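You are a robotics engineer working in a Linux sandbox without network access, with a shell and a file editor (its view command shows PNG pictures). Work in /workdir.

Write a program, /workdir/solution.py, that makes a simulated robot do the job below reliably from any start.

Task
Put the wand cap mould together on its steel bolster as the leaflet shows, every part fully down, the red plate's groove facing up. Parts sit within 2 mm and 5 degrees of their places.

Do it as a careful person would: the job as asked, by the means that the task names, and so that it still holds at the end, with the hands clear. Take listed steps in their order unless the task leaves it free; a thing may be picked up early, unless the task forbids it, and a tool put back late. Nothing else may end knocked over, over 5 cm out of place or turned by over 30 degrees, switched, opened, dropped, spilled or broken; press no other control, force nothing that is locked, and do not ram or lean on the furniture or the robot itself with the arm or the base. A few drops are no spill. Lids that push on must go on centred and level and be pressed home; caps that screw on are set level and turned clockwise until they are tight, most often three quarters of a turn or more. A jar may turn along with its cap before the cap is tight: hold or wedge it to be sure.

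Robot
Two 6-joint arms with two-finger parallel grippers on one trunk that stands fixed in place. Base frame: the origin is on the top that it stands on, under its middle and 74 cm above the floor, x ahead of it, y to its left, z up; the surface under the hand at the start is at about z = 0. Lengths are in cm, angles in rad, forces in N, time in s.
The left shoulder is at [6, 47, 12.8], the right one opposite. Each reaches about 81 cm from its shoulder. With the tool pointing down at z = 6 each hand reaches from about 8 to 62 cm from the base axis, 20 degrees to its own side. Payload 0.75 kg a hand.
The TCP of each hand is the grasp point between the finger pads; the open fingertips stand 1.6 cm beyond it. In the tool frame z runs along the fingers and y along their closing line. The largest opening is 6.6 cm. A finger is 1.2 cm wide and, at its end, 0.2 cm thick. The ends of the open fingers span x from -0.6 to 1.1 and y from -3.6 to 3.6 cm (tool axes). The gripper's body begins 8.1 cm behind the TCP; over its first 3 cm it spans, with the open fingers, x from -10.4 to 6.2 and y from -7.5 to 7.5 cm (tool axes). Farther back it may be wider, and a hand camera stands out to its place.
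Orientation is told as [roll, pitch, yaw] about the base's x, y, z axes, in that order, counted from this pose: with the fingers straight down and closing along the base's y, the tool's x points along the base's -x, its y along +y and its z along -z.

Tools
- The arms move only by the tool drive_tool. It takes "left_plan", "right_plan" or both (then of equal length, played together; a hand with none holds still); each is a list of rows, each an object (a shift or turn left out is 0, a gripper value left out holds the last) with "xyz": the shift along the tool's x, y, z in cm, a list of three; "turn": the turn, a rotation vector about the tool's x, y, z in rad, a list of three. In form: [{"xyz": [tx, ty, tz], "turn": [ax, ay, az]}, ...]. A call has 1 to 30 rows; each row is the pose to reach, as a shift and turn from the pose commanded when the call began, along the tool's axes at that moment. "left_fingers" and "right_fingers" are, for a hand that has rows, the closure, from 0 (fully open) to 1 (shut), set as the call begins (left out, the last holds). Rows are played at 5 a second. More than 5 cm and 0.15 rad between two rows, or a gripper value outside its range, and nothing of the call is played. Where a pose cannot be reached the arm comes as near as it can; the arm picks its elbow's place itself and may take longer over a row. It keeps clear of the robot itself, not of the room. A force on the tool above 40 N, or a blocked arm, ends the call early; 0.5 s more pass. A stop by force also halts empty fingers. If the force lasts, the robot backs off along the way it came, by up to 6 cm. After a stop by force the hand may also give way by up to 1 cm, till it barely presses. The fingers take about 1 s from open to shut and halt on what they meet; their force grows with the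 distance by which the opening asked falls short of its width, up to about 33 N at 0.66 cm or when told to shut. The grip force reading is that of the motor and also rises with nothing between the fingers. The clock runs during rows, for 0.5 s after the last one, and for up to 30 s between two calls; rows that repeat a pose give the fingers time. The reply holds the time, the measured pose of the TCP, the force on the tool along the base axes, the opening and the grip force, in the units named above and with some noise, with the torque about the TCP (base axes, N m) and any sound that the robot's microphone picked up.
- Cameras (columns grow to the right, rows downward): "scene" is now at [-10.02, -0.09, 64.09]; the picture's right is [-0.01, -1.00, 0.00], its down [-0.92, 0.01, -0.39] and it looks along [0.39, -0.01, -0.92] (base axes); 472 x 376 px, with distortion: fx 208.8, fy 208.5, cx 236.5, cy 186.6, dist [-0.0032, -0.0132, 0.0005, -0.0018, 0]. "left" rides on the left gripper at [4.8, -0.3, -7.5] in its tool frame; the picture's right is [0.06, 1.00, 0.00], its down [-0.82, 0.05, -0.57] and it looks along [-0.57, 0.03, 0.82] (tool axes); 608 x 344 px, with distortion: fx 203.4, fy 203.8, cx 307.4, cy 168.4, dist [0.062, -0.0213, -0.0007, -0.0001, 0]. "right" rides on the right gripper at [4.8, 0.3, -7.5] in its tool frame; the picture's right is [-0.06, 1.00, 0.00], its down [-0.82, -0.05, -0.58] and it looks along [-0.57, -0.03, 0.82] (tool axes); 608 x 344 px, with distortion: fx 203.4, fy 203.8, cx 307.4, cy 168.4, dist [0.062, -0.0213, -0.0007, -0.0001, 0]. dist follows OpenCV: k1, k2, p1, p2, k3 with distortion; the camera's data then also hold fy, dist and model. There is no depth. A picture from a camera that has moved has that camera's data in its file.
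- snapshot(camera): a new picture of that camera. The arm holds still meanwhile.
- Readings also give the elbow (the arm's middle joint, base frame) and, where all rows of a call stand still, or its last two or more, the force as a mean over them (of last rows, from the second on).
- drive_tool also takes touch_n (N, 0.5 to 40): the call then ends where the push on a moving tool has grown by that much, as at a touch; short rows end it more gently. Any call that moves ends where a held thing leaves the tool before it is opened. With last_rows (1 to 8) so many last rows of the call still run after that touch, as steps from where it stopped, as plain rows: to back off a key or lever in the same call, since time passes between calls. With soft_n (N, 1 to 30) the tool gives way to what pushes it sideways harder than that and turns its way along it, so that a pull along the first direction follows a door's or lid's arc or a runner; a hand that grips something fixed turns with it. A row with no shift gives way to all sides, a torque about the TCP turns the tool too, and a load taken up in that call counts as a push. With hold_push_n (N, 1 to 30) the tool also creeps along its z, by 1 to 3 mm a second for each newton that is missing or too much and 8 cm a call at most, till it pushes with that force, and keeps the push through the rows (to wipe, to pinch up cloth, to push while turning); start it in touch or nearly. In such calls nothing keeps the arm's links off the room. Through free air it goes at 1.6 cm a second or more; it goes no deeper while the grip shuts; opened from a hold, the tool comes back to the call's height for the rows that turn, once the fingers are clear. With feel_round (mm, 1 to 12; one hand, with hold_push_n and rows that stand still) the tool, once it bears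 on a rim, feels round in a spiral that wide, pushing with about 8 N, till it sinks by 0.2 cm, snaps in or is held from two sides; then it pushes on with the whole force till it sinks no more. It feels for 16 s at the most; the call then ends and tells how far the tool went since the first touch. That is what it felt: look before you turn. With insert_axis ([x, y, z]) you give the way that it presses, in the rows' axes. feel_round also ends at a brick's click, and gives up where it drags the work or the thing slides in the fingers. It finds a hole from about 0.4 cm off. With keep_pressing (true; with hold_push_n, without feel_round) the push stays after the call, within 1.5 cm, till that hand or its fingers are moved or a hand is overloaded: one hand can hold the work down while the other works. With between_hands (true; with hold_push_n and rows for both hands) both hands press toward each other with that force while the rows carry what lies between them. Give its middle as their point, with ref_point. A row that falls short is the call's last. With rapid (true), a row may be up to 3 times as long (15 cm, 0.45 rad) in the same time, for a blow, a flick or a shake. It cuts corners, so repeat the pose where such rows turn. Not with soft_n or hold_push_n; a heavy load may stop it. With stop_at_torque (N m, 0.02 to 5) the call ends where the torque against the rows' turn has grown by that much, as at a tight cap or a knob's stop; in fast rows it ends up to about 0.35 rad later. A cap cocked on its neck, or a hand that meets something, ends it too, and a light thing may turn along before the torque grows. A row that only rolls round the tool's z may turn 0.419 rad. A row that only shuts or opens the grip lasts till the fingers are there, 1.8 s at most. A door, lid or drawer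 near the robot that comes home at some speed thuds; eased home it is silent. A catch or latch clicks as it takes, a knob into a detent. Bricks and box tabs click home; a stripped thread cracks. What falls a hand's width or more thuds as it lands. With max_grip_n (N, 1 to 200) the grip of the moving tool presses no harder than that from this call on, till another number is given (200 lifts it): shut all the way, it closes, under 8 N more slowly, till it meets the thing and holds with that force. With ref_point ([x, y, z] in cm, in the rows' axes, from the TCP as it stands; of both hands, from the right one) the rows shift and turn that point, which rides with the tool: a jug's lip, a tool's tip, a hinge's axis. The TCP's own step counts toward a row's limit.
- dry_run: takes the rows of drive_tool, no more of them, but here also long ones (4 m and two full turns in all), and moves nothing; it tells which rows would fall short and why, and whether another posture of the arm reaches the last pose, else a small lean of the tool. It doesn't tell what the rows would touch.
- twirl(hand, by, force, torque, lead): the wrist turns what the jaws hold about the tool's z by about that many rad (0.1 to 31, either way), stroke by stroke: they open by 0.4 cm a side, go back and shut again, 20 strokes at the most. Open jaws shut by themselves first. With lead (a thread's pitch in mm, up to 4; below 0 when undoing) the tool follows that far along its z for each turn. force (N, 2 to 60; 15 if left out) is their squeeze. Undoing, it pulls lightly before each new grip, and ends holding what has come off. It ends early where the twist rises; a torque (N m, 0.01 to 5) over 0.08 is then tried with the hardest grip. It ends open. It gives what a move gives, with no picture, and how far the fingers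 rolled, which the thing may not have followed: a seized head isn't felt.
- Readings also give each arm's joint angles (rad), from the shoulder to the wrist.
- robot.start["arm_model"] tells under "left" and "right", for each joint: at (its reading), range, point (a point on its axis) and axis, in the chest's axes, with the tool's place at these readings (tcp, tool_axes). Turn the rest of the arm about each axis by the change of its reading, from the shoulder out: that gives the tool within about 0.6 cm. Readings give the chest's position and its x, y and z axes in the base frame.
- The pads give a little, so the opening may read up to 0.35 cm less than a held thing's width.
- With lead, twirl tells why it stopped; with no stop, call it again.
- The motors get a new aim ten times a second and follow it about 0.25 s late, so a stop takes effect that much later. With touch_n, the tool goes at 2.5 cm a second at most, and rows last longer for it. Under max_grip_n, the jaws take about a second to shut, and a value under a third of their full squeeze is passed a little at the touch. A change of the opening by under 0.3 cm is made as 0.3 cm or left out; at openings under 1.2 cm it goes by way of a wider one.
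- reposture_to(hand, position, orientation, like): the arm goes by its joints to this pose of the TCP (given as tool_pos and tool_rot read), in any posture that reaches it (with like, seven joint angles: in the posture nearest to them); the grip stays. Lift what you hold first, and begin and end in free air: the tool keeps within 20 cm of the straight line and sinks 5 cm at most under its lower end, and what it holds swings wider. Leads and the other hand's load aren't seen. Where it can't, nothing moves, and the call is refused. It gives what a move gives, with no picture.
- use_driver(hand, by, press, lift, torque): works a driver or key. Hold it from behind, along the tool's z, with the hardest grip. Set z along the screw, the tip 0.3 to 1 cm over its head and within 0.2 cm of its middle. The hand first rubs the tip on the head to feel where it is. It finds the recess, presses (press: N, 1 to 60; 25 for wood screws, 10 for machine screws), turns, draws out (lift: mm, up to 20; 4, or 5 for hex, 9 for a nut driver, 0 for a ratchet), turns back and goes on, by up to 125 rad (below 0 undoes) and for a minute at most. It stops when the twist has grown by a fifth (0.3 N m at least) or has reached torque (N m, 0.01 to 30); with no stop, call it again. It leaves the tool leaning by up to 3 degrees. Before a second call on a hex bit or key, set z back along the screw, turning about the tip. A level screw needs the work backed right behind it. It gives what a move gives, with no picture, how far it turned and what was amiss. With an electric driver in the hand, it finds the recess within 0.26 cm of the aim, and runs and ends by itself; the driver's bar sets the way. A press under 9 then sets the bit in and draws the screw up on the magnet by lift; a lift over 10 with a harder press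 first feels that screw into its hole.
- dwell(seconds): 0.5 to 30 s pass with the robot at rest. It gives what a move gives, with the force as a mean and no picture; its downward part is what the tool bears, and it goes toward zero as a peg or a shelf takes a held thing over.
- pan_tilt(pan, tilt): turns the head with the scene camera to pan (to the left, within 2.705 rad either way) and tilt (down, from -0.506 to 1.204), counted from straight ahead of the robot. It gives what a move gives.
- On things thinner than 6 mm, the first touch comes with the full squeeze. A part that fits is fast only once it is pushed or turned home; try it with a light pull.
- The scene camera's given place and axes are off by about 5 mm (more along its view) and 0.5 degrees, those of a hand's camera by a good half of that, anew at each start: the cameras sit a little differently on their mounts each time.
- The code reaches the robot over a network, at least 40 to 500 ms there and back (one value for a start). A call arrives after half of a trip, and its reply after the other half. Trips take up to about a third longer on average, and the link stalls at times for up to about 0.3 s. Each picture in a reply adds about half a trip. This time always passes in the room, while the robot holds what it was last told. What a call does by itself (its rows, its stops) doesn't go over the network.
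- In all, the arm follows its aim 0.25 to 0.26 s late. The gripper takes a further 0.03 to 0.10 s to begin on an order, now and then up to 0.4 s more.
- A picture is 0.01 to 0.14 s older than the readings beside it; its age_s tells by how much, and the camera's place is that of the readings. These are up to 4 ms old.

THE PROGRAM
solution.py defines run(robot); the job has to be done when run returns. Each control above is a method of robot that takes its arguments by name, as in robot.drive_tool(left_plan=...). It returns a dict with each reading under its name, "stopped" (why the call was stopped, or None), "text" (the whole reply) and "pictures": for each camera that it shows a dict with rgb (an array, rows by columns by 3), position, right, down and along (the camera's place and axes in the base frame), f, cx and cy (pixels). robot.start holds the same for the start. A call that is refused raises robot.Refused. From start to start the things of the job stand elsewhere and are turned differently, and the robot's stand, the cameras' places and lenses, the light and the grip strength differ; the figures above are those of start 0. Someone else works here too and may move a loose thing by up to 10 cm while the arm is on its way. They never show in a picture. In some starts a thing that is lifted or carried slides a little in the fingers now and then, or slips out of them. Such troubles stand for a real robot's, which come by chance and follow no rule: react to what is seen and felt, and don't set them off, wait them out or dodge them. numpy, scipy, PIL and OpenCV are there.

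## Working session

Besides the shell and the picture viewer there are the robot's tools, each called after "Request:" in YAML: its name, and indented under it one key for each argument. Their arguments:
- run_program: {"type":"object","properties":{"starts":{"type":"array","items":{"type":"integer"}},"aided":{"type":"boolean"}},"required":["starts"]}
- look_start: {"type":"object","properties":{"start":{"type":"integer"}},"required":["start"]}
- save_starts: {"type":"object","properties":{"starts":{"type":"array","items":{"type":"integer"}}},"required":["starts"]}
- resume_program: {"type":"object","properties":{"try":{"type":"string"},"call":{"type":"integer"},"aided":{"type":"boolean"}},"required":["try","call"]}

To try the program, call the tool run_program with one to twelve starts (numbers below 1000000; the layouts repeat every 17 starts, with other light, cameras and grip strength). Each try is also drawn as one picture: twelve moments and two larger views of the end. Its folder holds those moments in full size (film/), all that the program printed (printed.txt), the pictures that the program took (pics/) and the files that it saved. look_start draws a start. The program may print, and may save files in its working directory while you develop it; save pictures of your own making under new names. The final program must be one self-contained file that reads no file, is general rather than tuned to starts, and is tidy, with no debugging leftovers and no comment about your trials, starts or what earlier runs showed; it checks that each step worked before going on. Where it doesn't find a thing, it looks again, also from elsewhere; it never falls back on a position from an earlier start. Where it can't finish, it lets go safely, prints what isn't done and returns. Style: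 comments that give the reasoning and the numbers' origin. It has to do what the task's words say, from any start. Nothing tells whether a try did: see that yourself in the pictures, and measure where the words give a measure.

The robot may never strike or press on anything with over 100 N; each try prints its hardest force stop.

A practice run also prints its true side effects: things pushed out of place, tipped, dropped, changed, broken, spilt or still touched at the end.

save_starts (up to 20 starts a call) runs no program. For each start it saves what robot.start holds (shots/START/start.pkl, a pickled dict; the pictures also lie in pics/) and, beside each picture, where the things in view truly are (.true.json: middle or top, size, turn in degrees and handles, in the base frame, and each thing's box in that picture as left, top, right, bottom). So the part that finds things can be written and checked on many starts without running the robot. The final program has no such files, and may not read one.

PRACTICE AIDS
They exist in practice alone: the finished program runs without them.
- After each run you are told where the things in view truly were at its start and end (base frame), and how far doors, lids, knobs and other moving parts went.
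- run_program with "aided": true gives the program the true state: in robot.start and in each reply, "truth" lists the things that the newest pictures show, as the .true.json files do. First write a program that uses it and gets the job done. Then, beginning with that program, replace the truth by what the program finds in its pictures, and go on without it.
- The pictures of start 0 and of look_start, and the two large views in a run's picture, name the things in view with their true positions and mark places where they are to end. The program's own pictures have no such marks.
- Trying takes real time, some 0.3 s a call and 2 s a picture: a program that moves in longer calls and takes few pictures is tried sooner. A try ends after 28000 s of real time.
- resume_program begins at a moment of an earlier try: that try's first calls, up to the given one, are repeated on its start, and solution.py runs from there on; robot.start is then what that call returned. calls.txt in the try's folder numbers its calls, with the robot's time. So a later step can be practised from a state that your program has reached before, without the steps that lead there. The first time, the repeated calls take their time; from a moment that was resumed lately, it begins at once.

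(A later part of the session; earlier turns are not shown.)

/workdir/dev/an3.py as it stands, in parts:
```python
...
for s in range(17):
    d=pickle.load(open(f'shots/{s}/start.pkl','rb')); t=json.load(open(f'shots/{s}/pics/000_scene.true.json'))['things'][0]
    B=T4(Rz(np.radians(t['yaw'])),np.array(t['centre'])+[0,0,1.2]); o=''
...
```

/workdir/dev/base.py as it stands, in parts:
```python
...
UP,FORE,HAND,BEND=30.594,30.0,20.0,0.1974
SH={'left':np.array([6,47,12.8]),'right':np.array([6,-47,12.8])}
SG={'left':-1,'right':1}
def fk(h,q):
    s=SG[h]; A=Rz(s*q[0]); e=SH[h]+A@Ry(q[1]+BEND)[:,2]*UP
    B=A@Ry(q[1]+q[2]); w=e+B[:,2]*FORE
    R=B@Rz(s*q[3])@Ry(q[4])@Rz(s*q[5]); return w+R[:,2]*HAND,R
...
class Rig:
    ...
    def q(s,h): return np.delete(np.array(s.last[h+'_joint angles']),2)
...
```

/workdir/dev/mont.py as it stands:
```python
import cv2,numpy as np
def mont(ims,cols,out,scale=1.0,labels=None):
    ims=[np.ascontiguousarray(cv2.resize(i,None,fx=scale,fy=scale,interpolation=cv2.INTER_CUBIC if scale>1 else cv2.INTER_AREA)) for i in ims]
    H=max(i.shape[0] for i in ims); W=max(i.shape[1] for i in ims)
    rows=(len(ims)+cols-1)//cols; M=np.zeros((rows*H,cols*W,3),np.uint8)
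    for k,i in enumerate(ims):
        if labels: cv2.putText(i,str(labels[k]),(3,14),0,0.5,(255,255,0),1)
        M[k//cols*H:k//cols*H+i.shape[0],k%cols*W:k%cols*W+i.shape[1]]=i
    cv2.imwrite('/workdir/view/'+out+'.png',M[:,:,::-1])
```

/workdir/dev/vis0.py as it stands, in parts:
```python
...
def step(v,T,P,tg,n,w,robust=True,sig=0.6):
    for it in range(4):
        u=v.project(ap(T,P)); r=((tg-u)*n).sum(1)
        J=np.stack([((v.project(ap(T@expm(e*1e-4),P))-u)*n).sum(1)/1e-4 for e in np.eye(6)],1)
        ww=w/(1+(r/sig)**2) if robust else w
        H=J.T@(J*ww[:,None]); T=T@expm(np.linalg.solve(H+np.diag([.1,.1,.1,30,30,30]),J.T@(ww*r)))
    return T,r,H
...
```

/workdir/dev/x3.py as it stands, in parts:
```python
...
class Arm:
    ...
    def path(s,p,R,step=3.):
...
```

View /workdir/view/a.png

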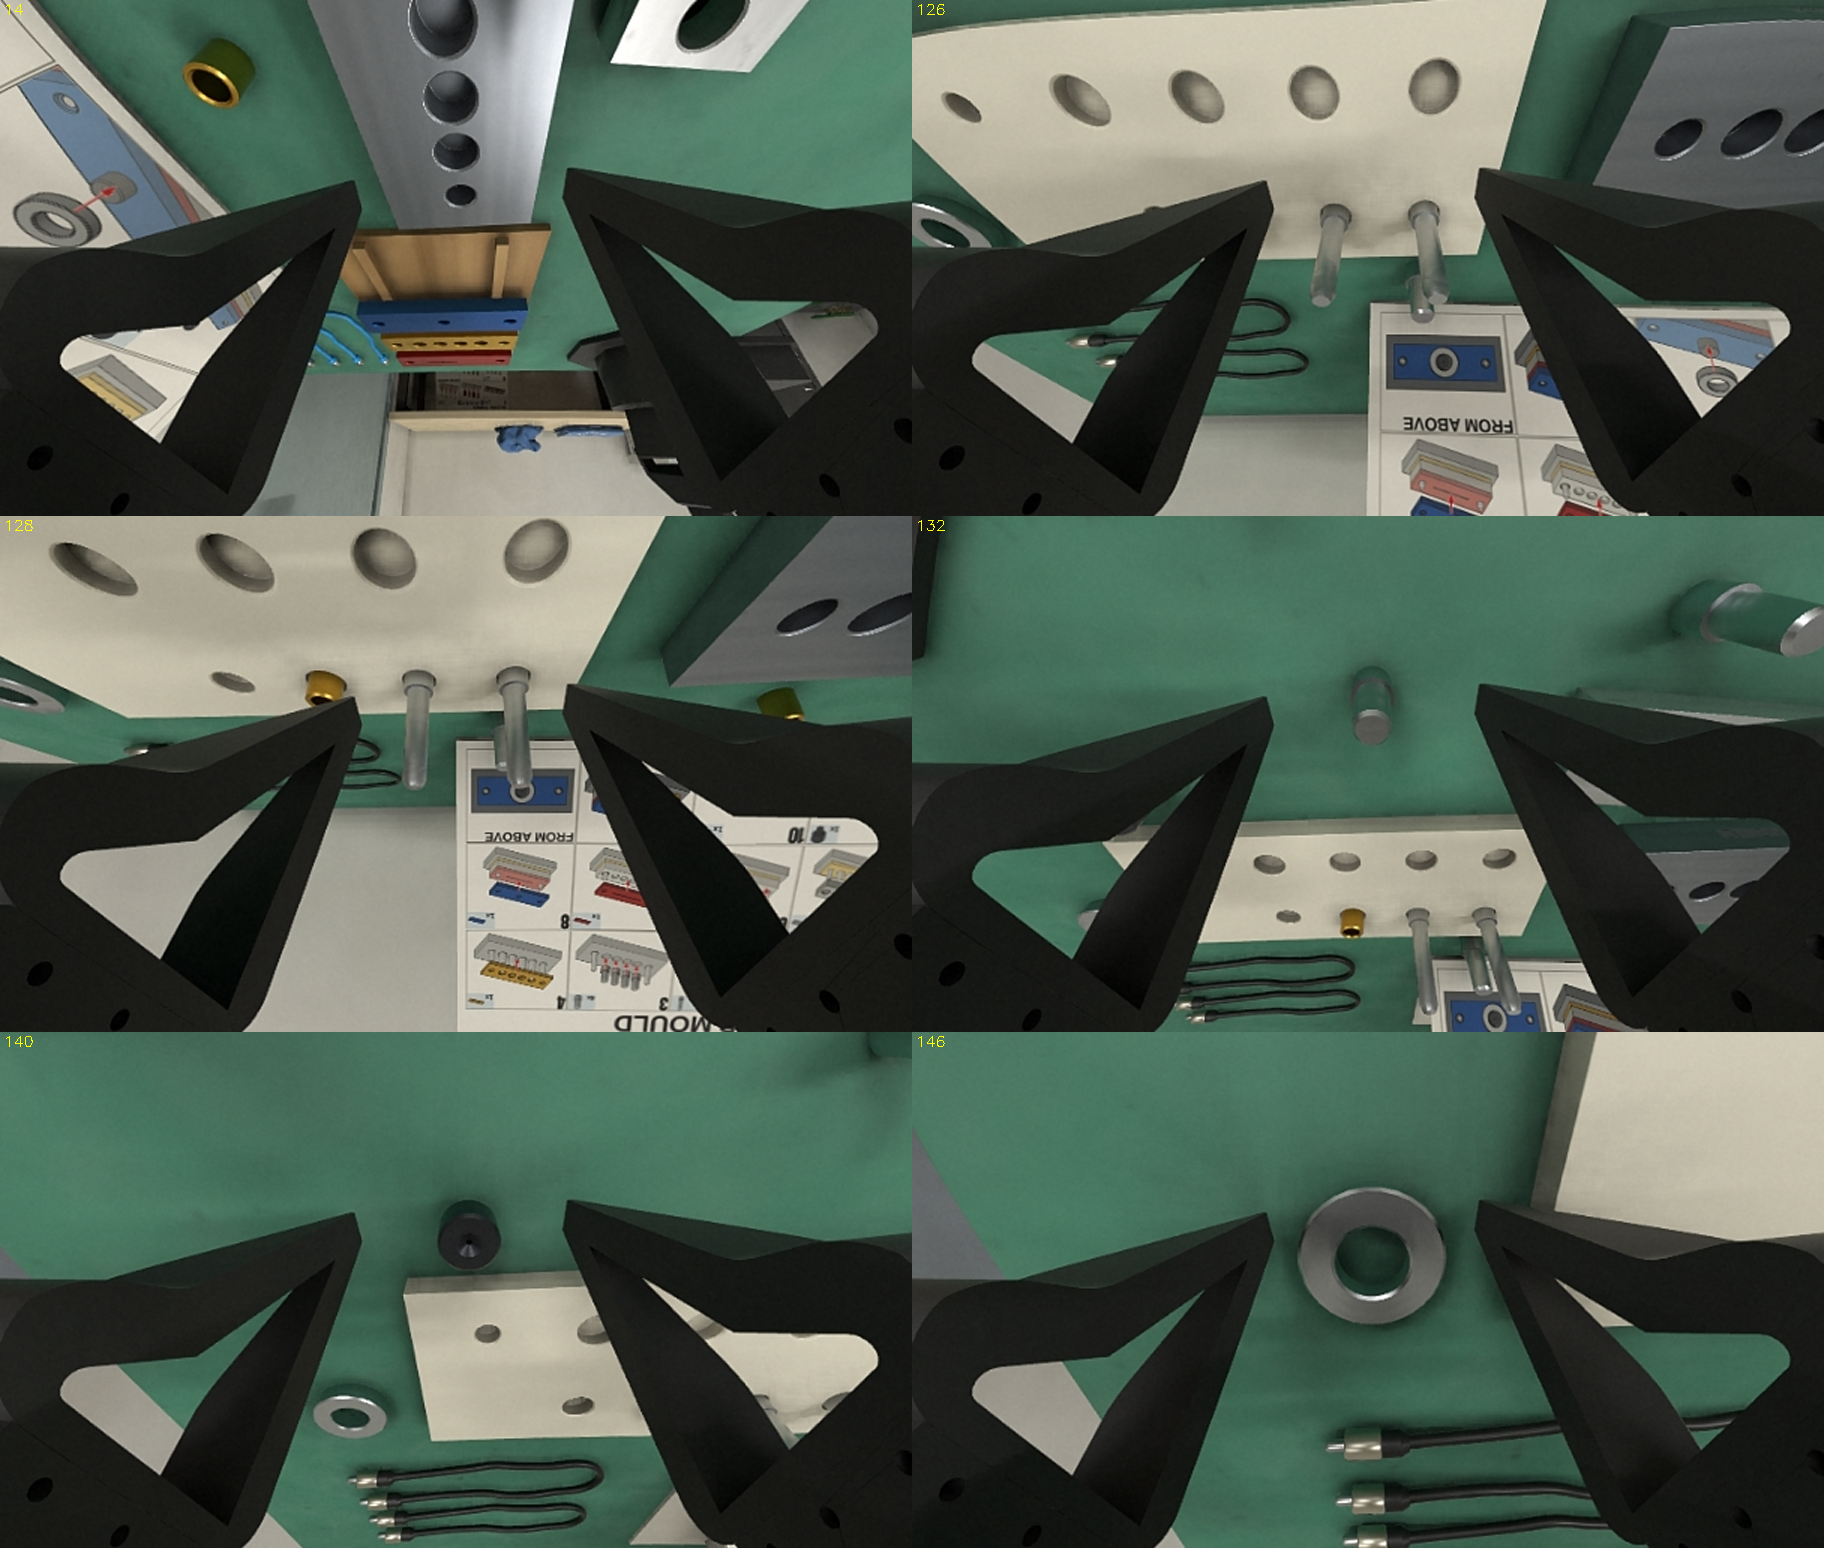

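```bash
cd /workdir; cat > /tmp/a.py <<'E'
import sys; sys.path.insert(0,'/workdir/dev')
from base import *
np.set_printoptions(linewidth=200,suppress=True,precision=1)
def grav(h,q):
    u=q[1]+BEND; f=q[1]+q[2]; p0,Ra=fk(h,q); az=SG[h]*q[0]; t=Ra[:,2]@[np.cos(az),np.sin(az),0]; l=Ra[:,2]@[-np.sin(az),np.cos(az),0]*SG[h]
    return np.array([0,np.sin(u)+.55*np.sin(f)+.15*t,np.sin(f)+.3*t,l,t,0])
for s in (1,14,7):
    log,notes=pickle.load(open(f'runs/005_start{s}/log.pkl','rb'))
    for h in SH:
        N=[n for n in notes if n[1]=='play' and n[2]==h]
        print(s,h,len(N))
        for j in range(6):
            A=[];b=[]
            for _,_,_,q0,g,q1,cmd,side,est in N:
                if abs(q1[j]-q0[j])<.02: continue
                G=grav(h,q1)[j]; A.append([1,G,side[j],side[j]*abs(G)]); b.append(1000*(cmd[j]-q1[j]))
            A=np.array(A);b=np.array(b)
            x=np.linalg.solve(A.T@A+np.diag([.001,.01,.001,.03]),A.T@b); r=b-A@x
            print('   j',j,len(b),x,'rms %.1f max %.1f'%(r.std(),np.abs(r).max()),'g range %.2f %.2f'%(A[:,1].min(),A[:,1].max()))
log,notes=pickle.load(open(f'runs/005_start1/log.pkl','rb'))
r=[l for l in log if l[0]=='snapshot'][1][2]; p=r['pictures']; k=list(p)[0]; print({a:b for a,b in p[k].items() if a!='rgb'}); print([k for k in r]); print({k:v for k,v in log[3][2].items() if k not in('truth',)} if log[3][0]!='snapshot' else {k:v for k,v in log[4][2].items() if k!='truth'})
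E
python /tmp/a.py
```

```text
1 left 39
   j 0 17 [-0.   0.   2.3  0. ] rms 2.1 max 3.6 g range 0.00 0.00
   j 1 15 [  4.8 -23.5  13.2   5.9] rms 2.4 max 5.2 g range 0.24 1.18
   j 2 15 [ 16.2 -19.5  11.5  -4.4] rms 3.3 max 7.6 g range 0.85 1.06
   j 3 14 [ 2.5  3.2  4.  -8.4] rms 2.7 max 5.1 g range -0.25 0.42
   j 4 14 [ 1.1  7.5  2.6 17.8] rms 3.4 max 8.0 g range -0.42 0.35
   j 5 19 [1. 0. 5. 0.] rms 4.0 max 8.2 g range 0.00 0.00
1 right 47
   j 0 19 [-0.8  0.   1.9  0. ] rms 2.5 max 5.4 g range 0.00 0.00
   j 1 19 [ -3.5 -18.3   8.4  10.1] rms 1.8 max 4.1 g range 0.24 1.34
   j 2 19 [13.3 -9.9 -4.2 11.3] rms 4.0 max 8.8 g range 0.84 1.09
   j 3 18 [ 1.4  5.9  3.1 -7.6] rms 4.2 max 8.3 g range -0.33 0.51
   j 4 17 [-0.1  4.2  4.1 -0.2] rms 3.4 max 8.0 g range -0.54 0.47
   j 5 20 [-0.   0.   3.3  0. ] rms 3.3 max 6.6 g range 0.00 0.00
14 left 39
   j 0 17 [-1.   0.   1.7  0. ] rms 3.4 max 6.2 g range 0.00 0.00
   j 1 18 [  0.9 -22.1  11.9   4.4] rms 4.5 max 10.4 g range 0.24 1.21
   j 2 17 [-52.7  56.1  10.6  -5.6] rms 7.6 max 23.6 g range 0.81 1.07
   j 3 14 [ -1.6  10.6   3.8 -11.9] rms 3.4 max 5.7 g range -0.25 0.41
   j 4 16 [ 1.8 -9.1  1.8  8.9] rms 4.1 max 10.3 g range -0.42 0.35
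   j 5 19 [-1.7  0.   2.1  0. ] rms 5.2 max 11.5 g range 0.00 0.00
14 right 47
   j 0 19 [0.2 0.  2.8 0. ] rms 3.3 max 6.8 g range 0.00 0.00
   j 1 20 [ -1.  -16.6   8.3  10.2] rms 3.3 max 8.9 g range 0.24 1.34
   j 2 20 [ 0.7 -2.5  5.2  1.9] rms 6.0 max 13.2 g range 0.84 1.09
   j 3 16 [ 0.2  7.1  2.1 -9.6] rms 3.1 max 6.1 g range -0.33 0.51
   j 4 19 [-0.7  5.7  4.7  0.3] rms 3.8 max 9.0 g range -0.54 0.47
   j 5 20 [-0.9  0.   3.7  0. ] rms 3.9 max 10.8 g range 0.00 0.00
7 left 38
   j 0 16 [1.4 0.  2.1 0. ] rms 2.4 max 5.0 g range 0.00 0.00
   j 1 18 [  6.9 -20.9   9.4   7. ] rms 2.4 max 5.5 g range 0.24 1.40
   j 2 17 [-13.2  11.2   8.5  -3. ] rms 5.3 max 16.8 g range 0.81 1.10
   j 3 12 [ 1.   1.9  6.1 -9.1] rms 4.8 max 7.7 g range -0.25 0.41
   j 4 14 [ 1.4 -1.7  5.   0.6] rms 2.5 max 7.2 g range -0.43 0.30
   j 5 18 [2.  0.  4.8 0. ] rms 4.6 max 9.9 g range 0.00 0.00
7 right 47
   j 0 19 [-1.7  0.   3.4  0. ] rms 2.0 max 5.0 g range 0.00 0.00
   j 1 20 [  1.  -19.8   8.9   7.8] rms 2.2 max 3.9 g range 0.25 1.22
   j 2 19 [-4.6  4.1 -2.2  8.2] rms 4.1 max 8.5 g range 0.84 1.06
   j 3 19 [ 2.   7.3  3.5 -4. ] rms 3.0 max 5.0 g range -0.32 0.51
   j 4 17 [2.6 2.6 4.  1.5] rms 3.5 max 7.2 g range -0.54 0.47
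   j 5 20 [-0.5  0.   5.2  0. ] rms 2.4 max 3.9 g range 0.00 0.00
{'position': array([23.7,  1.5, 23.2]), 'right': array([ 0.1,  1. , -0. ]), 'down': array([ 0.9, -0. ,  0.4]), 'along': array([ 0.4, -0.1, -0.9]), 'f': 203.4, 'cx': 307.4, 'cy': 168.4, 'fy': 203.8, 'dist': array([ 0.1, -0. , -0. , -0. ,  0. ]), 'model': 'radial', 'age_s': 0.014}
['stopped', 'text', 'taken', 'truth', 'pictures']
{'stopped': None, 'text': "time_s: 8.6\nleft_tool_pos: [24.43, 38.2, 25.17]\nleft_tool_rot: [-0.007, -0.003, 0.004]\nleft_ft_force: [6.8, -4.1, 3.4]\nleft_wrist_torque: [-0.11, -0.13, 0.01]\nleft_gripper_width: 6.6\nleft_grasp_force: 0.1\nleft_joint angles: [0.442, -0.511, 0.0, 1.974, 0.005, 1.674, 0.445]\nleft_elbow: [-2.6, 51.08, 41.91]\nright_tool_pos: [26.89, 1.05, 14.86]\nright_tool_rot: [-0.028, 0.181, -0.003]\nright_ft_force: [-11.8, -24.6, -7.5]\nright_wrist_torque: [0.18, -0.24, -0.03]\nright_gripper_width: 6.6\nright_grasp_force: 0.1\nright_joint angles: [1.103, 0.74, 0.0, 0.71, 0.154, 1.796, 1.131]\nright_elbow: [17.08, -25.03, 30.91]\nright joints allow a turn about the tool's z of: [1.92, -4.189]\nchest position: [-0.01, 0.01, 12.82]\nchest axes: [[1.0, 0.0, 0.0], [0.0, 1.0, 0.0], [0.0, 0.0, 1.0]]\nhead pan, tilt: [0.021, 1.079]", 'time_s': 8.6, 'left_tool_pos': [24.43, 38.2, 25.17], 'left_tool_rot': [-0.007, -0.003, 0.004], 'left_ft_force': [6.8, -4.1, 3.4], 'left_wrist_torque': [-0.11, -0.13, 0.01], 'left_gripper_width': 6.6, 'left_grasp_force': 0.1, 'left_joint angles': [0.442, -0.511, 0.0, 1.974, 0.005, 1.674, 0.445], 'left_elbow': [-2.6, 51.08, 41.91], 'right_tool_pos': [26.89, 1.05, 14.86], 'right_tool_rot': [-0.028, 0.181, -0.003], 'right_ft_force': [-11.8, -24.6, -7.5], 'right_wrist_torque': [0.18, -0.24, -0.03], 'right_gripper_width': 6.6, 'right_grasp_force':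 0.1, 'right_joint angles': [1.103, 0.74, 0.0, 0.71, 0.154, 1.796, 1.131], 'right_elbow': [17.08, -25.03, 30.91], "right joints allow a turn about the tool's z of": [1.92, -4.189], 'chest position': [-0.01, 0.01, 12.82], 'chest axes': [[1.0, 0.0, 0.0], [0.0, 1.0, 0.0], [0.0, 0.0, 1.0]], 'head pan, tilt': [0.021, 1.079], 'pictures': {}}
```

```bash
mkdir -p /workdir/src; cd /workdir/src; cat > p0_head.py <<'E'
"""Assembles the wand cap mould on its bolster, in the order of the leaflet.

The arms' own readings are off by up to 1 cm and 6 degrees, while the parts fit within half a
millimetre.  So the program measures with the cameras: it fits the known shapes of the things to
the edges in its pictures, learns each arm's errors from these fits, and before every insertion
finds both the held part and its seat in one picture.  Lengths are in cm, angles in rad.
"""
import itertools
import math

import cv2
import numpy as np
from scipy.spatial import ConvexHull
from scipy.spatial.transform import Rotation

DEG = math.pi / 180


class Trouble(Exception):
    """A step did not work out; the caller looks again and decides how to go on."""


# ----------------------------------------------------------------------------------------------
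# Rigid motions, as 4 x 4 matrices
# ----------------------------------------------------------------------------------------------

def frame(rotation, position=(0, 0, 0)):
    T = np.eye(4)
    T[:3, :3], T[:3, 3] = rotation, position
    return T


def shift(x=0.0, y=0.0, z=0.0):
    return frame(np.eye(3), (x, y, z))


def turn(axis, angle):
    i, j = {'x': (1, 2), 'y': (2, 0), 'z': (0, 1)}[axis]
    T = np.eye(4)
    T[i, i] = T[j, j] = math.cos(angle)
    T[j, i], T[i, j] = math.sin(angle), -math.sin(angle)
    return T


def lying_at(x, y, z, yaw):
    return shift(x, y, z) @ turn('z', yaw)


def inverse(T):
    return frame(T[:3, :3].T, -T[:3, :3].T @ T[:3, 3])


def moved(T, points):
    return np.asarray(points) @ T[:3, :3].T + T[:3, 3]


def motion(step):
    """The motion of a 6-vector: a shift, then a rotation vector."""
    return frame(cv2.Rodrigues(np.array(step[3:], float))[0], step[:3])


def step_of(T):
    return np.r_[T[:3, 3], Rotation.from_matrix(T[:3, :3]).as_rotvec()]


def yaw_of(T):
    return math.atan2(T[1, 0], T[0, 0])


def tilt_of(T):
    return math.acos(np.clip(T[2, 2], -1, 1))


def length(v):
    return float(np.linalg.norm(v))


def unit(v):
    return v / (np.linalg.norm(v, axis=-1, keepdims=True) + 1e-12)


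E
cat > p1_shapes.py <<'E'
# ----------------------------------------------------------------------------------------------
# Shapes.  Each has its origin in the middle of its underside and z up, as it sits in the mould.
# The sizes were measured in close-up pictures of the hand cameras.
# ----------------------------------------------------------------------------------------------

class Solid:
    """A convex body, for telling what hides an edge and how near the hand comes to a thing."""

    def __init__(self, corners):
        self.corners = np.array(corners, float)
        self.hull = ConvexHull(self.corners)
        self.planes = np.unique(self.hull.equations.round(5), axis=0)
        self.middle = self.corners.mean(0)
        self.radius = np.linalg.norm(self.corners - self.middle, axis=1).max()

    def heights(self, points):
        return points @ self.planes[:, :3].T + self.planes[:, 3]

    def distance(self, points):
        return self.heights(points).max(-1)

    def hides(self, eye, points, margin):
        """Which of the rays from the eye to the points pass through the body, grown by margin."""
        a, b = self.heights(eye) - margin, self.heights(points) - margin
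        t = a / (a - b + 1e-12)
        enter = np.where(a > 0, np.where(b > 0, 2, t), 0).max(1)
        leave = np.where((a <= 0) & (b > 0), t, 1).min(1)
        return enter < leave

    def skin(self, pitch):
        """Points on the surface, about pitch apart."""
        points = [self.corners]
        for a, b, c in self.corners[self.hull.simplices]:
            n = int(max(length(a - b), length(b - c), length(c - a)) / pitch * 1.5) + 1
            points.append([(a * i + b * j + c * (n - i - j)) / n
                           for i in range(n + 1) for j in range(n + 1 - i)])
        points = np.vstack(points)
        cells = np.unique(np.round(points / pitch), axis=0, return_index=True)[1]
        return np.vstack([self.corners, points[cells]])


def block(xs, ys, zs):
    return Solid(list(itertools.product(xs, ys, zs)))


def drum(profile):
    angles = np.arange(16) * math.pi / 8
    return Solid([(r * math.cos(a), r * math.sin(a), z) for r, z in profile for a in angles])


def line(a, b, pitch=0.3):
    """Edge points as rows of position and direction."""
    a, b = np.array(a, float), np.array(b, float)
    n = max(2, round(length(b - a) / pitch))
    return np.c_[a + np.outer((np.arange(n) + 0.5) / n, b - a), np.tile(unit(b - a), (n, 1))]


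def circle(x, y, z, r, n=24):
    c, s = np.cos(np.arange(n) * 2 * math.pi / n), np.sin(np.arange(n) * 2 * math.pi / n)
    return np.c_[x + r * c, y + r * s, np.full(n, z), -s, c, np.zeros(n)]


class Slab:
    """A plate or block with holes (x, y, radius of the visible rim, its depth under the top)."""
    round = False

    def __init__(self, name, size, holes, mass=0.0):
        self.name, self.size, self.holes, self.mass = name, size, holes, mass
        x, y, self.height = size[0] / 2, size[1] / 2, size[2]
        self.solids = [block((-x, x), (-y, y), (0, self.height))]
        corners = [(-x, -y, self.height), (x, -y, self.height), (x, y, self.height), (-x, y, self.height)]
        self.outline = np.vstack([line(corners[i - 1], corners[i]) for i in range(4)]
                                 + [circle(u, v, self.height - d, r) for u, v, r, d in holes])

    def edges(self, eye):
        return self.outline


class Turned:
    """A turned part: its outer profile as pieces of (radius, height), and the rims that show."""
    round = True

    def __init__(self, name, pieces, rims, mass):
        self.name, self.pieces, self.rims, self.mass = name, pieces, rims, mass
        self.height = pieces[-1][-1][1]
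        self.radius = max(r for piece in pieces for r, z in piece)
        self.solids = [drum(piece) for piece in pieces]
        self.circles = np.vstack([circle(0, 0, z, r, 16 + 4 * round(3 * r)) for r, z in rims])
        self.walls = [(r0, z0, z1) for piece in pieces for (r0, z0), (r1, z1) in zip(piece, piece[1:]) if r0 == r1]

    def edges(self, eye):
        """The rims, and the lines along which the walls turn away from the eye."""
        found, away = [self.circles], math.hypot(eye[0], eye[1])
        for r, z0, z1 in self.walls:
            if away > 1.3 * r:
                for side in (-1, 1):
                    a = math.atan2(eye[1], eye[0]) + side * math.acos(r / away)
                    x, y = r * math.cos(a), r * math.sin(a)
                    found.append(line((x, y, z0), (x, y, z1), 0.25))
        return np.vstack(found)


POSTS, CORES = (-6.8, 6.8), (-3.9, -1.3, 1.3, 3.9)      # the holes along the mould's middle line
POCKETS = [(x, y) for y in (3.0, -3.6) for x in (-10.8, -5.6, -0.4, 4.8)]
POCKET_FLOOR = 0.6


def row(xs, radius, depth=0.0):
    return [(x, 0, radius, depth) for x in xs]


BOLSTER = Slab('bolster', (19, 8.4, 2.4), row(POSTS, 0.85, 0.1) + row(CORES, 1.05, 0.1))
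GOLD = Slab('gold plate', (16.6, 5.4, 1.0), row(POSTS, 0.66) + row(CORES, 0.84), 0.2)
SILVER = Slab('silver plate', (16.6, 5.4, 2.2), row(POSTS, 0.89) + row(CORES, 0.87), 0.4)
RED = Slab('red plate', (16.6, 5.4, 1.0), row(POSTS, 0.66), 0.2)
BLUE = Slab('blue plate', (16.6, 5.4, 1.4), row(POSTS, 0.66) + row([0], 0.57), 0.3)
RACK = Slab('rack', (29, 13, 1.4), [(x, y, 1.06 if y < 0 else 0.95, 0) for x, y in POCKETS] + [(10.1, -3.6, 0.62, 0)])
BOARD = Slab('board', (33, 18, 1.6), [])
PIN = Turned('core pin', [[(1, 0), (1, 1.2)], [(0.8, 1.2), (0.8, 4.3), (0.62, 4.5)]],
             [(1, 0.05), (1, 1.2), (0.8, 4.3), (0.62, 4.5)], 0.08)
PILLAR = Turned('guide pillar', [[(0.8, 0), (0.8, 1.4)], [(0.6, 1.4), (0.6, 6.6), (0.4, 7)]],
                [(0.8, 0.05), (0.8, 1.4), (0.4, 7)], 0.07)
BUSH = Turned('guide bush', [[(0.85, 0), (0.85, 2.2)]], [(0.85, 0.05), (0.85, 2.15), (0.63, 2.15)], 0.02)
SPRUE = Turned('sprue bush', [[(0.5, 0), (0.5, 1.2)], [(1.2, 1.2), (1.2, 2.8)]], [(1.2, 1.2), (1.2, 2.8)], 0.06)
RING = Turned('locating ring', [[(2.3, 0), (2.3, 1.1)]], [(2.3, 0.05), (2.3, 1.1), (1.25, 1.1)], 0.1)


class Thing:
    """One thing in the room, with its pose in the base frame."""

    def __init__(self, shape, pose):
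        self.shape, self.pose = shape, pose

    def bodies(self):
        return [(solid, self.pose) for solid in self.shape.solids]


# The gripper in the tool frame, from the robot's description and from pictures of the fingers.
# A finger's y counts outward from its pad.
OPEN = 6.6
TIP = 1.6
FINGER_TIP = [(0.52, 0.04, 1.5), (-0.52, 0.04, 1.7), (0.52, 0.24, 1.5), (-0.52, 0.24, 1.7),
              (1.51, 0.6, -3.75), (1.45, 2.7, -3.4), (-2.3, 0.52, -3.1), (-2.3, 2.7, -3.3)]
FINGER_ROOT = FINGER_TIP[4:] + [(x, y, z) for y in (0.72, 2.7)
                                for x, z in ((2.39, -5.05), (1.7, -8.1), (-3.1, -5.3), (-3.1, -8.1))]
FINGERS = {side: [Solid(np.array(piece) * (1, side, 1)) for piece in (FINGER_TIP, FINGER_ROOT)] for side in (-1, 1)}
PALM = [block((-2.9, 2.4), (-7.5, 7.5), (-11, -8.1)),           # the fingers' rail
        block((2.4, 6.3), (-2.3, 2.3), (-11, -7.2)),            # the hand camera
        block((-10.4, -2.9), (-2.4, 2.4), (-14, -8.3)),         # the housing opposite to it
        block((-3.5, 3.5), (-3.5, 3.5), (-24, -11))]            # the hand, up to the wrist
FINGER_SKIN = np.vstack([FINGERS[1][0].skin(0.35), FINGERS[1][1].skin(0.8)])
PALM_SKIN = np.vstack([solid.skin(1.1) for solid in PALM])


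def finger_bodies(tool, opening):
    return [(solid, tool @ shift(y=side * opening / 2)) for side in FINGERS for solid in FINGERS[side]]


def finger_skin(opening):
    one = FINGER_SKIN + (0, opening / 2, 0)
    return np.vstack([one, one * (1, -1, 1)])


def clearance(points, bodies):
    """The least distance from the points to the bodies, counted up to 5 cm."""
    least = 5.0
    low, high = points.min(0), points.max(0)
    for solid, pose in bodies:
        middle = moved(pose, solid.middle)
        if length(middle - np.clip(middle, low, high)) - solid.radius < least:
            near = points[((points - middle) ** 2).sum(1) < (solid.radius + max(least, 0)) ** 2]
            if len(near):
                least = min(least, solid.distance(moved(inverse(pose), near)).min())
    return least


E
cat > p2_vision.py <<'E'
# ----------------------------------------------------------------------------------------------
# Fitting shapes to the edges in a picture
# ----------------------------------------------------------------------------------------------

def camera_pose(picture):
    axes = np.c_[picture['right'], picture['down'], picture['along']]
    return frame(Rotation.from_matrix(axes).as_matrix(), picture['position'])


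class View:
    """A picture with its camera, and the fingers that stand in it."""

    def __init__(self, picture, pose, fingers=()):
        self.rgb, self.pose, self.fingers = picture['rgb'], pose, list(fingers)
        self.size = np.array(self.rgb.shape[1::-1])
        self.focus = np.array([picture['f'], picture.get('fy', picture['f'])])
        self.centre = np.array([picture['cx'], picture['cy']])
        self.lens = np.array(picture.get('dist', np.zeros(5)), float)
        # In logarithms an edge is as strong in the shade as in the light; the 25 keeps grain down.
        self.log = cv2.GaussianBlur(np.log(self.rgb.astype(np.float32) + 25), (0, 0), 0.7)
        self.field = None

    def pixels(self, points):
        P = moved(inverse(self.pose), points)
        depth = np.maximum(P[..., 2], 1e-3)
        x, y = P[..., 0] / depth, P[..., 1] / depth
        k1, k2, p1, p2, k3 = self.lens
        r = np.minimum(x * x + y * y, 3.3)      # beyond the picture's corners the polynomial folds back
        k = 1 + r * (k1 + r * (k2 + r * k3))
        return np.stack([x * k + 2 * p1 * x * y + p2 * (r + 2 * x * x),
                         y * k + 2 * p2 * x * y + p1 * (r + 2 * y * y)], -1) * self.focus + self.centre

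    def ground(self, pixels, height):
        """The points at the given height that the pixels show."""
        flat = ((np.array(pixels, float) - self.centre) / self.focus).reshape(-1, 1, 2)
        flat = cv2.undistortPoints(flat, np.eye(3), self.lens).reshape(-1, 2)
        rays = np.c_[flat, np.ones(len(flat))] @ self.pose[:3, :3].T
        return self.pose[:3, 3] + rays * ((height - self.pose[2, 3]) / np.minimum(rays[:, 2:], -1e-3))

    def inside(self, pixels):
        return ((pixels > 3) & (pixels < self.size - 4)).all(-1)

    def sample(self, image, pixels):
        grid = pixels.reshape(-1, pixels.shape[-2], 2).astype(np.float32)
        values = cv2.remap(image, grid, None, cv2.INTER_LINEAR, borderMode=cv2.BORDER_REPLICATE)
        return values.reshape(pixels.shape[:-1] + image.shape[2:])

    def visible(self, points, own, others):
        """Which points are in the picture and hidden neither by their own thing nor by another."""
        seen = self.inside(self.pixels(points))
        for bodies, margin in ((own, -0.03), (others, 0.08), (self.fingers, 0.12)):
            for solid, pose in bodies:
                if seen.any():
                    back = inverse(pose)
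                    seen[seen] = ~solid.hides(moved(back, self.pose[:3, 3]), moved(back, points[seen]), margin)
        return seen

    def edges(self, shape, pose, others):
        """The shape's edge points that this view can see, in the shape's own frame."""
        edges = shape.edges(moved(inverse(pose), self.pose[:3, 3]))
        own = [(solid, pose) for solid in shape.solids]
        return edges[self.visible(moved(pose, edges[:, :3]), own, others)]

    def trace(self, edges, pose):
        """Where edge points fall in the picture, and the unit normals of the edges there."""
        at = self.pixels(moved(pose, edges[:, :3]))
        along = unit(self.pixels(moved(pose, edges[:, :3] + 0.01 * edges[:, 3:])) - at)
        return at, along[:, ::-1] * (1, -1)

    def nearest_edges(self, at, normals, reach):
        """Along each normal: how far the likeliest edge is, and how clear it is (0 to 1)."""
        steps = np.arange(-reach - 1, reach + 1.01, 0.5)
        points = at[:, None] + steps[:, None] * normals[:, None]
        along = normals[:, None, ::-1] * (1, -1)
        profile = sum(self.sample(self.log, points + k * along) for k in (-1, 0, 1)) / 3
        slope = np.linalg.norm(profile[:, 2:] - profile[:, :-2], axis=2)
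        peak = (slope[:, 1:-1] >= slope[:, :-2]) & (slope[:, 1:-1] > slope[:, 2:])
        merit = peak * np.sqrt(slope[:, 1:-1]) * np.exp(-0.85 * (steps[2:-2] / reach) ** 2)
        best, rows = merit.argmax(1), np.arange(len(at))
        a, b, c = (slope[rows, best + k] for k in range(3))
        distance = steps[best + 2] + 0.25 * (a - c) / np.minimum(a - 2 * b + c, -1e-6)
        return distance, np.clip(b / 0.08, 0, 1) * peak.any(1)

    def directions(self):
        """Per pixel, the direction of the edge there as a doubled angle, weighted by its clarity."""
        if self.field is None:
            gx, gy = cv2.Sobel(self.log, -1, 1, 0) / 8, cv2.Sobel(self.log, -1, 0, 1) / 8
            field = np.dstack([(gx * gx - gy * gy).sum(2), 2 * (gx * gy).sum(2)])
            self.field = field / (np.linalg.norm(field, axis=2, keepdims=True) + 0.03 ** 2)
        return self.field

    def best_shift(self, at, normals, reach):
        """The shift of the picture, up to reach pixels, at which most edge points find an edge."""
        field = np.pad(cv2.GaussianBlur(self.directions(), (0, 0), 1.3), ((reach, reach), (reach, reach), (0, 0)))
        doubled = np.c_[normals[:, 0] ** 2 - normals[:, 1] ** 2, 2 * normals.prod(1)].astype(np.float32)
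        total, n = 0, 2 * reach + 1
        for (x, y), direction in zip(np.round(at).astype(int), doubled):
            total = total + field[y:y + n, x:x + n] @ direction
        y, x = np.unravel_index(total.argmax(), total.shape)
        return total.max() / (len(at) + 20), np.array([x, y]) - reach


class Fit:
    """A pose found in pictures.  support is the share of the visible edge points that lie on an
    edge; information is the inverse covariance that the pictures alone give the pose."""

    def __init__(self, pose, support=0.0, count=0, information=np.zeros((6, 6))):
        self.pose, self.support, self.count, self.information = pose, support, count, information


# Edge points scatter by 0.3 px, but neighbours share their errors: each is counted as 1 px.
def pull(targets, pose, expected, stiffness, tolerance):
    """Moves the pose till its edge points lie on their targets, tied to the expected pose."""
    for _ in range(3):
        information, force = np.zeros((6, 6)), np.zeros(6)
        for view, points, goals, normals, weights in targets:
            at = view.pixels(moved(pose, points))
            misses = ((goals - at) * normals).sum(1)
            nudged = view.pixels(moved(pose, points + 1e-3 * np.eye(3)[:, None]))
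            slopes = ((nudged - at) * normals).sum(2).T / 1e-3
            J = np.c_[slopes, np.cross(points, slopes)]
            w = weights / (1 + (misses / tolerance) ** 2)
            information += J.T @ (J * w[:, None])
            force += J.T @ (w * misses)
        force += stiffness @ step_of(inverse(pose) @ expected)
        pose = pose @ motion(np.linalg.solve(information + stiffness, force))
    return pose, information


def spread(across, along, tilt, yaw, pivot=0.0):
    """The stiffness that ties a pose to its expectation, from the standard deviations across and
    along its z axis, of its tilt about a point at the height pivot, and of its turn about z."""
    lever = np.eye(6)
    lever[0, 4], lever[1, 3] = pivot, -pivot
    return lever.T @ np.diag(np.array([across, across, along, tilt, tilt, yaw], float) ** -2) @ lever


def fit(views, shape, expected, stiffness, others=(), reaches=(4, 3, 2, 1.5), start=None):
    """Fits the shape to the edges within reach of where it is expected."""
    pose = expected if start is None else start
    result = Fit(pose)
    for k, reach in enumerate(reaches):
        if k < 3:
            seen = [(view, view.edges(shape, pose, others)) for view in views]
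            seen = [(view, edges) for view, edges in seen if len(edges) >= 8]
        if not seen:
            return Fit(expected)
        targets = []
        for view, edges in seen:
            at, normals = view.trace(edges, pose)
            distance, clarity = view.nearest_edges(at, normals, reach)
            targets.append((view, edges[:, :3], at + distance[:, None] * normals, normals, clarity))
        pose, information = pull(targets, pose, expected, stiffness, reach / 3)
        hits = np.concatenate([clarity * (np.abs(((goals - view.pixels(moved(pose, points))) * normals).sum(1)) < 0.8)
                               for view, points, goals, normals, clarity in targets])
        result = Fit(pose, hits.mean(), len(hits), information)
    return result


def search(view, shape, expected, stiffness, others, reach, variants=(np.eye(4),)):
    """Like fit, for a shape that may be up to reach pixels from where it is expected."""
    best = None
    for variant in variants:
        pose = expected @ variant
        edges = view.edges(shape, pose, others)
        if len(edges) >= 8:
            at, normals = view.trace(edges, pose)
            score, offset = view.best_shift(at, normals, reach)
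            if best is None or score > best[0]:
                best = score, pose, (view, edges[:, :3], at + offset, normals, np.ones(len(at)))
    if best is None:
        return Fit(expected)
    start = pull([best[2]], best[1], expected, stiffness, 1e3)[0]
    return fit([view], shape, expected, stiffness, others, (6, 4, 3, 2, 1.5) if reach > 20 else (4, 3, 2, 1.5), start)


E
cat > /workdir/dev/lib.py <<'E'
import glob,pickle,sys,os,time
sys.path.insert(0,'/workdir/dev')
for _f in sorted(glob.glob('/workdir/src/p*.py')): exec(compile(open(_f).read(),_f,'exec'))
from mont import mont
np.set_printoptions(linewidth=200,suppress=True,precision=2)
def note(*a): pass
def canvas(v,k=2): return cv2.resize(v.rgb,None,fx=k,fy=k,interpolation=cv2.INTER_CUBIC)
def dots(im,v,P,col=(255,0,0),k=2,r=0):
    for x,y in (v.pixels(P)+0.5)*k-0.5:
        if 0<=x<im.shape[1]-1 and 0<=y<im.shape[0]-1:
            if r: cv2.circle(im,(int(round(x)),int(round(y))),r,col,-1)
            else: im[int(round(y)),int(round(x))]=col
    return im
def crop(im,c,w,h=None):
    h=h or w; x,y=int(c[0]),int(c[1]); p=np.pad(im,((h,h),(w,w),(0,0))); x=np.clip(x,0,im.shape[1]); y=np.clip(y,0,im.shape[0])
    return p[y+h-h//2:y+h+h//2,x+w-w//2:x+w+w//2].copy()
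E
cat > /tmp/a.py <<'E'
exec(open('/workdir/dev/lib.py').read())
ims=[]
log,notes=pickle.load(open('/workdir/runs/005_start1/log.pkl','rb'))
S=log[0][2]
def toolof(r,h): return frame(Rotation.from_euler('xyz',r[h+'_tool_rot']).as_matrix()@np.diag([-1,1,-1]),r[h+'_tool_pos'])
M=inverse(toolof(S,'right'))@camera_pose(S['pictures']['right']); print(step_of(M))
for n in [n for n in notes if n[1]=='snap' and n[3]=='fing'][0:6:3]:
    pic=log[n[0]][2]['pictures']['right']; w=n[4]['right_gripper_width']; v=View(pic,M); v.rgb=(255*(v.rgb/255.)**.6).astype(np.uint8); im=canvas(v)
    for sol,T in finger_bodies(np.eye(4),w):
        for a,b in itertools.combinations(range(len(sol.corners)),2):
            if (np.abs(sol.heights(sol.corners[[a,b]])).max(0)<.25).sum()>=2: dots(im,v,moved(T,line(sol.corners[a],sol.corners[b],.03)[:,:3]))
    ims.append(im)
mont(ims,1,'a')
E
python /tmp/a.py
```

```text
[ 4.74  0.22 -7.59 -0.47 -0.5   1.58]
```

View /workdir/view/a.png

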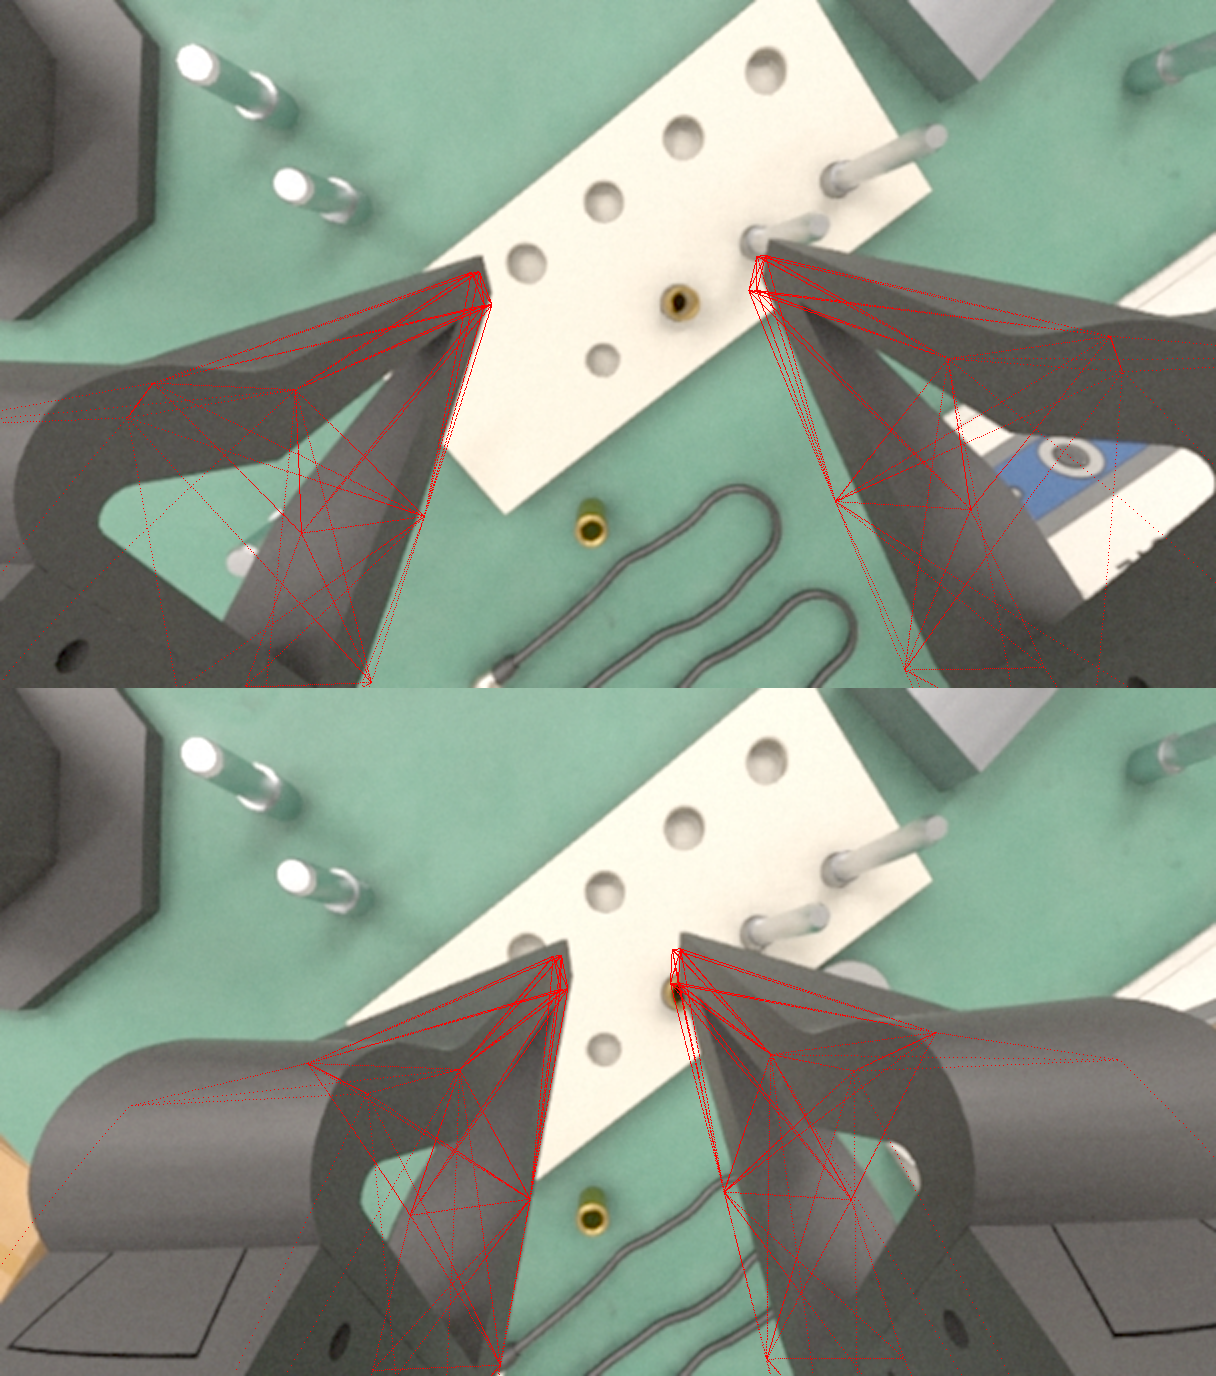

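```bash
cd /workdir; cat >> dev/lib.py <<'E'
def toolof(r,h): return frame(Rotation.from_euler('xyz',r[h+'_tool_rot']).as_matrix()@np.diag([-1,1,-1]),r[h+'_tool_pos'])
E
cat > /tmp/a.py <<'E'
exec(open('/workdir/dev/lib.py').read())
from scipy.optimize import least_squares
V=np.array([(0.52,.24,1.5),(1.45,2.7,-3.4),(0.52,.04,1.5),(-.52,.04,1.7),(-2.3,.52,-3.1),(-3.1,.72,-5.3)])
SEG=[(0,1,.03,.8),(2,3,.15,.85),(3,4,.05,1),(4,5,0,.9)]
def E(V,w):
    o=[]
    for s in(-1,1):
        W=(V+(0,w/2,0))*(1,s,1)
        for a,b,t0,t1 in SEG:
            n=6 if a==2 else 16; t=np.linspace(t0,t1,n); o.append(np.c_[W[a]+t[:,None]*(W[b]-W[a]),np.tile(unit(W[b]-W[a]),(n,1))])
    return np.vstack(o)
class Sh:
    solids=[]
    def __init__(s,w): s.w=w
    def edges(s,eye): return E(V,s.w)
G=[]
for s in range(17):
    S=pickle.load(open(f'shots/{s}/start.pkl','rb'))
    for h in('left','right'):
        M=inverse(toolof(S,h))@camera_pose(S['pictures'][h]); G.append([M,[(View(S['pictures'][h],M),6.6)],np.eye(4)])
        if s in(1,7,14) and h=='right':
            log,notes=pickle.load(open(f'runs/005_start{s}/log.pkl','rb'))
            G[-1][1]+=[(View(log[n[0]][2]['pictures'][h],M),n[4]['right_gripper_width']) for n in notes if n[1]=='snap' and n[3]=='fing'][:4]
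K=spread(.3,.3,.005,.005,-7.5)
for g in G: g[2]=search(g[1][0][0],Sh(6.6),np.eye(4),K,(),22,[shift(z=z) for z in(-.5,0,.5)]).pose
for it in range(3):
    obs=[]
    for g in G:
        o=[]
        for v,w in g[1]:
            e=E(V,w); at,n=v.trace(e,g[2]); d,c=v.nearest_edges(at,n,4 if it<1 else 2.5); o.append((v,w,at+d[:,None]*n,n,c*v.inside(at)))
        obs.append(o)
    V0=V.copy(); C=shift(4.8,0,-7.5)
    def res(x):
        W=V0+x[:18].reshape(6,3); r=[x[:18]/np.array([.3,.3,.3,.3,.3,.3,.1,.03,.1,.1,.03,.1]+[.3]*6)]
        for k,(g,o) in enumerate(zip(G,obs)):
            m=x[18+6*k:24+6*k]; T=C@motion(m)@inverse(C); r.append(m/np.array([.25]*3+[.005]*3))
            for v,w,goal,n,c in o: r.append(((goal-v.pixels(moved(T,E(W,w)[:,:3])))*n).sum(1)*c*.7)
        return np.concatenate(r)
    x0=np.r_[np.zeros(18),np.concatenate([step_of(inverse(C)@g[2]@C) for g in G])]
    n=len(res(x0)); Sp=np.zeros((n,len(x0)),bool); Sp[:,:18]=1; i=18
    for k,o in enumerate(obs):
        m=6+sum(len(a[4]) for a in o); Sp[i:i+m,18+6*k:24+6*k]=1; i+=m
    r=least_squares(res,x0,loss='soft_l1',f_scale=.5,jac_sparsity=Sp,max_nfev=25,x_scale='jac'); x=r.x
    V=V0+x[:18].reshape(6,3)
    for k,g in enumerate(G): g[2]=C@motion(x[18+6*k:24+6*k])@inverse(C)
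    print(np.median(np.abs(r.fun)),V.tolist() if 0 else V.ravel())
m=x[18:].reshape(-1,6)*[1,1,1,57.3,57.3,57.3]; print(m[0::2].mean(0),m[1::2].mean(0),m.std(0),np.abs(m).max(0))
ims=[]
for g in G:
    f=search(g[1][0][0],Sh(6.6),np.eye(4),K,(),22,[shift(z=z) for z in(-.5,0,.5)]); print('%.2f'%f.support,step_of(inverse(g[2])@f.pose)[:3],end='; ')
for g in (G[3],G[15]):
  for v,w in g[1][1:5:3]:
    v.rgb=(255*(v.rgb/255.)**.6).astype(np.uint8); im=canvas(v); dots(im,v,moved(g[2],E(V,w)[:,:3]),r=1); ims.append(im[200:,150:1100])
mont(ims,2,'a')
pickle.dump([(g[0],g[2]) for g in G],open('/tmp/mounts.pkl','wb'))
E
time python /tmp/a.py
```

```text
0.09086845424030211 [ 0.91  0.21  1.43  1.92  2.31 -3.55  0.53  0.    1.7  -0.16  0.02  1.69 -1.86  0.48 -3.14 -2.65  0.7  -5.39]
0.08251331271503554 [ 0.95  0.22  1.43  1.96  2.35 -3.56  0.53  0.01  1.68 -0.11  0.01  1.68 -1.84  0.48 -3.15 -2.6   0.69 -5.35]
0.07836445079344524 [ 0.96  0.23  1.44  1.95  2.39 -3.53  0.53  0.02  1.68 -0.11  0.02  1.68 -1.84  0.5  -3.17 -2.59  0.7  -5.33]
[-0.08 -0.07  0.11  0.13 -0.    0.11] [ 0.08 -0.02 -0.03 -0.07  0.02 -0.02] [0.21 0.15 0.3  0.2  0.12 0.24] [0.51 0.42 0.83 0.52 0.37 1.03]
1.00 [ 0.  0. -0.]; 0.98 [-0. -0. -0.]; 0.99 [-0.  0.  0.]; 0.98 [-0.    0.    0.01]; 1.00 [-0.  0.  0.]; 0.98 [ 0.5  -0.32 -1.24]; 0.97 [ 0. -0. -0.]; 1.00 [-0. -0.  0.]; 1.00 [-0. -0.  0.]; 0.97 [-0. -0. -0.]; 1.00 [-0. -0.  0.]; 1.00 [ 0. -0. -0.]; 0.96 [-0.  0. -0.]; 0.98 [-0. -0.  0.]; 0.97 [ 0. -0. -0.]; 0.98 [0. 0. 0.]; 0.97 [-0.  0. -0.]; 0.97 [-0. -0. -0.]; 0.98 [ 0.  0. -0.]; 0.98 [ 0.31 -0.32 -1.06]; 1.00 [0. 0. 0.]; 0.98 [-0. -0. -0.]; 1.00 [-0. -0.  0.]; 1.00 [ 0. -0. -0.]; 1.00 [ 0.  0. -0.]; 0.98 [ 0. -0.  0.]; 0.98 [ 0. -0. -0.]; 0.99 [ 0.   -0.   -0.01]; 1.00 [-0.  0.  0.]; 1.00 [ 0.03 -0.02 -0.1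 ]; 0.98 [-0.  0.  0.]; 0.97 [-0.  0. -0.]; 0.99 [-0.  0.  0.]; 0.96 [-0.   -0.   -0.01]; 
real	0m32.355s
user	0m31.715s
sys	0m0.619s
```

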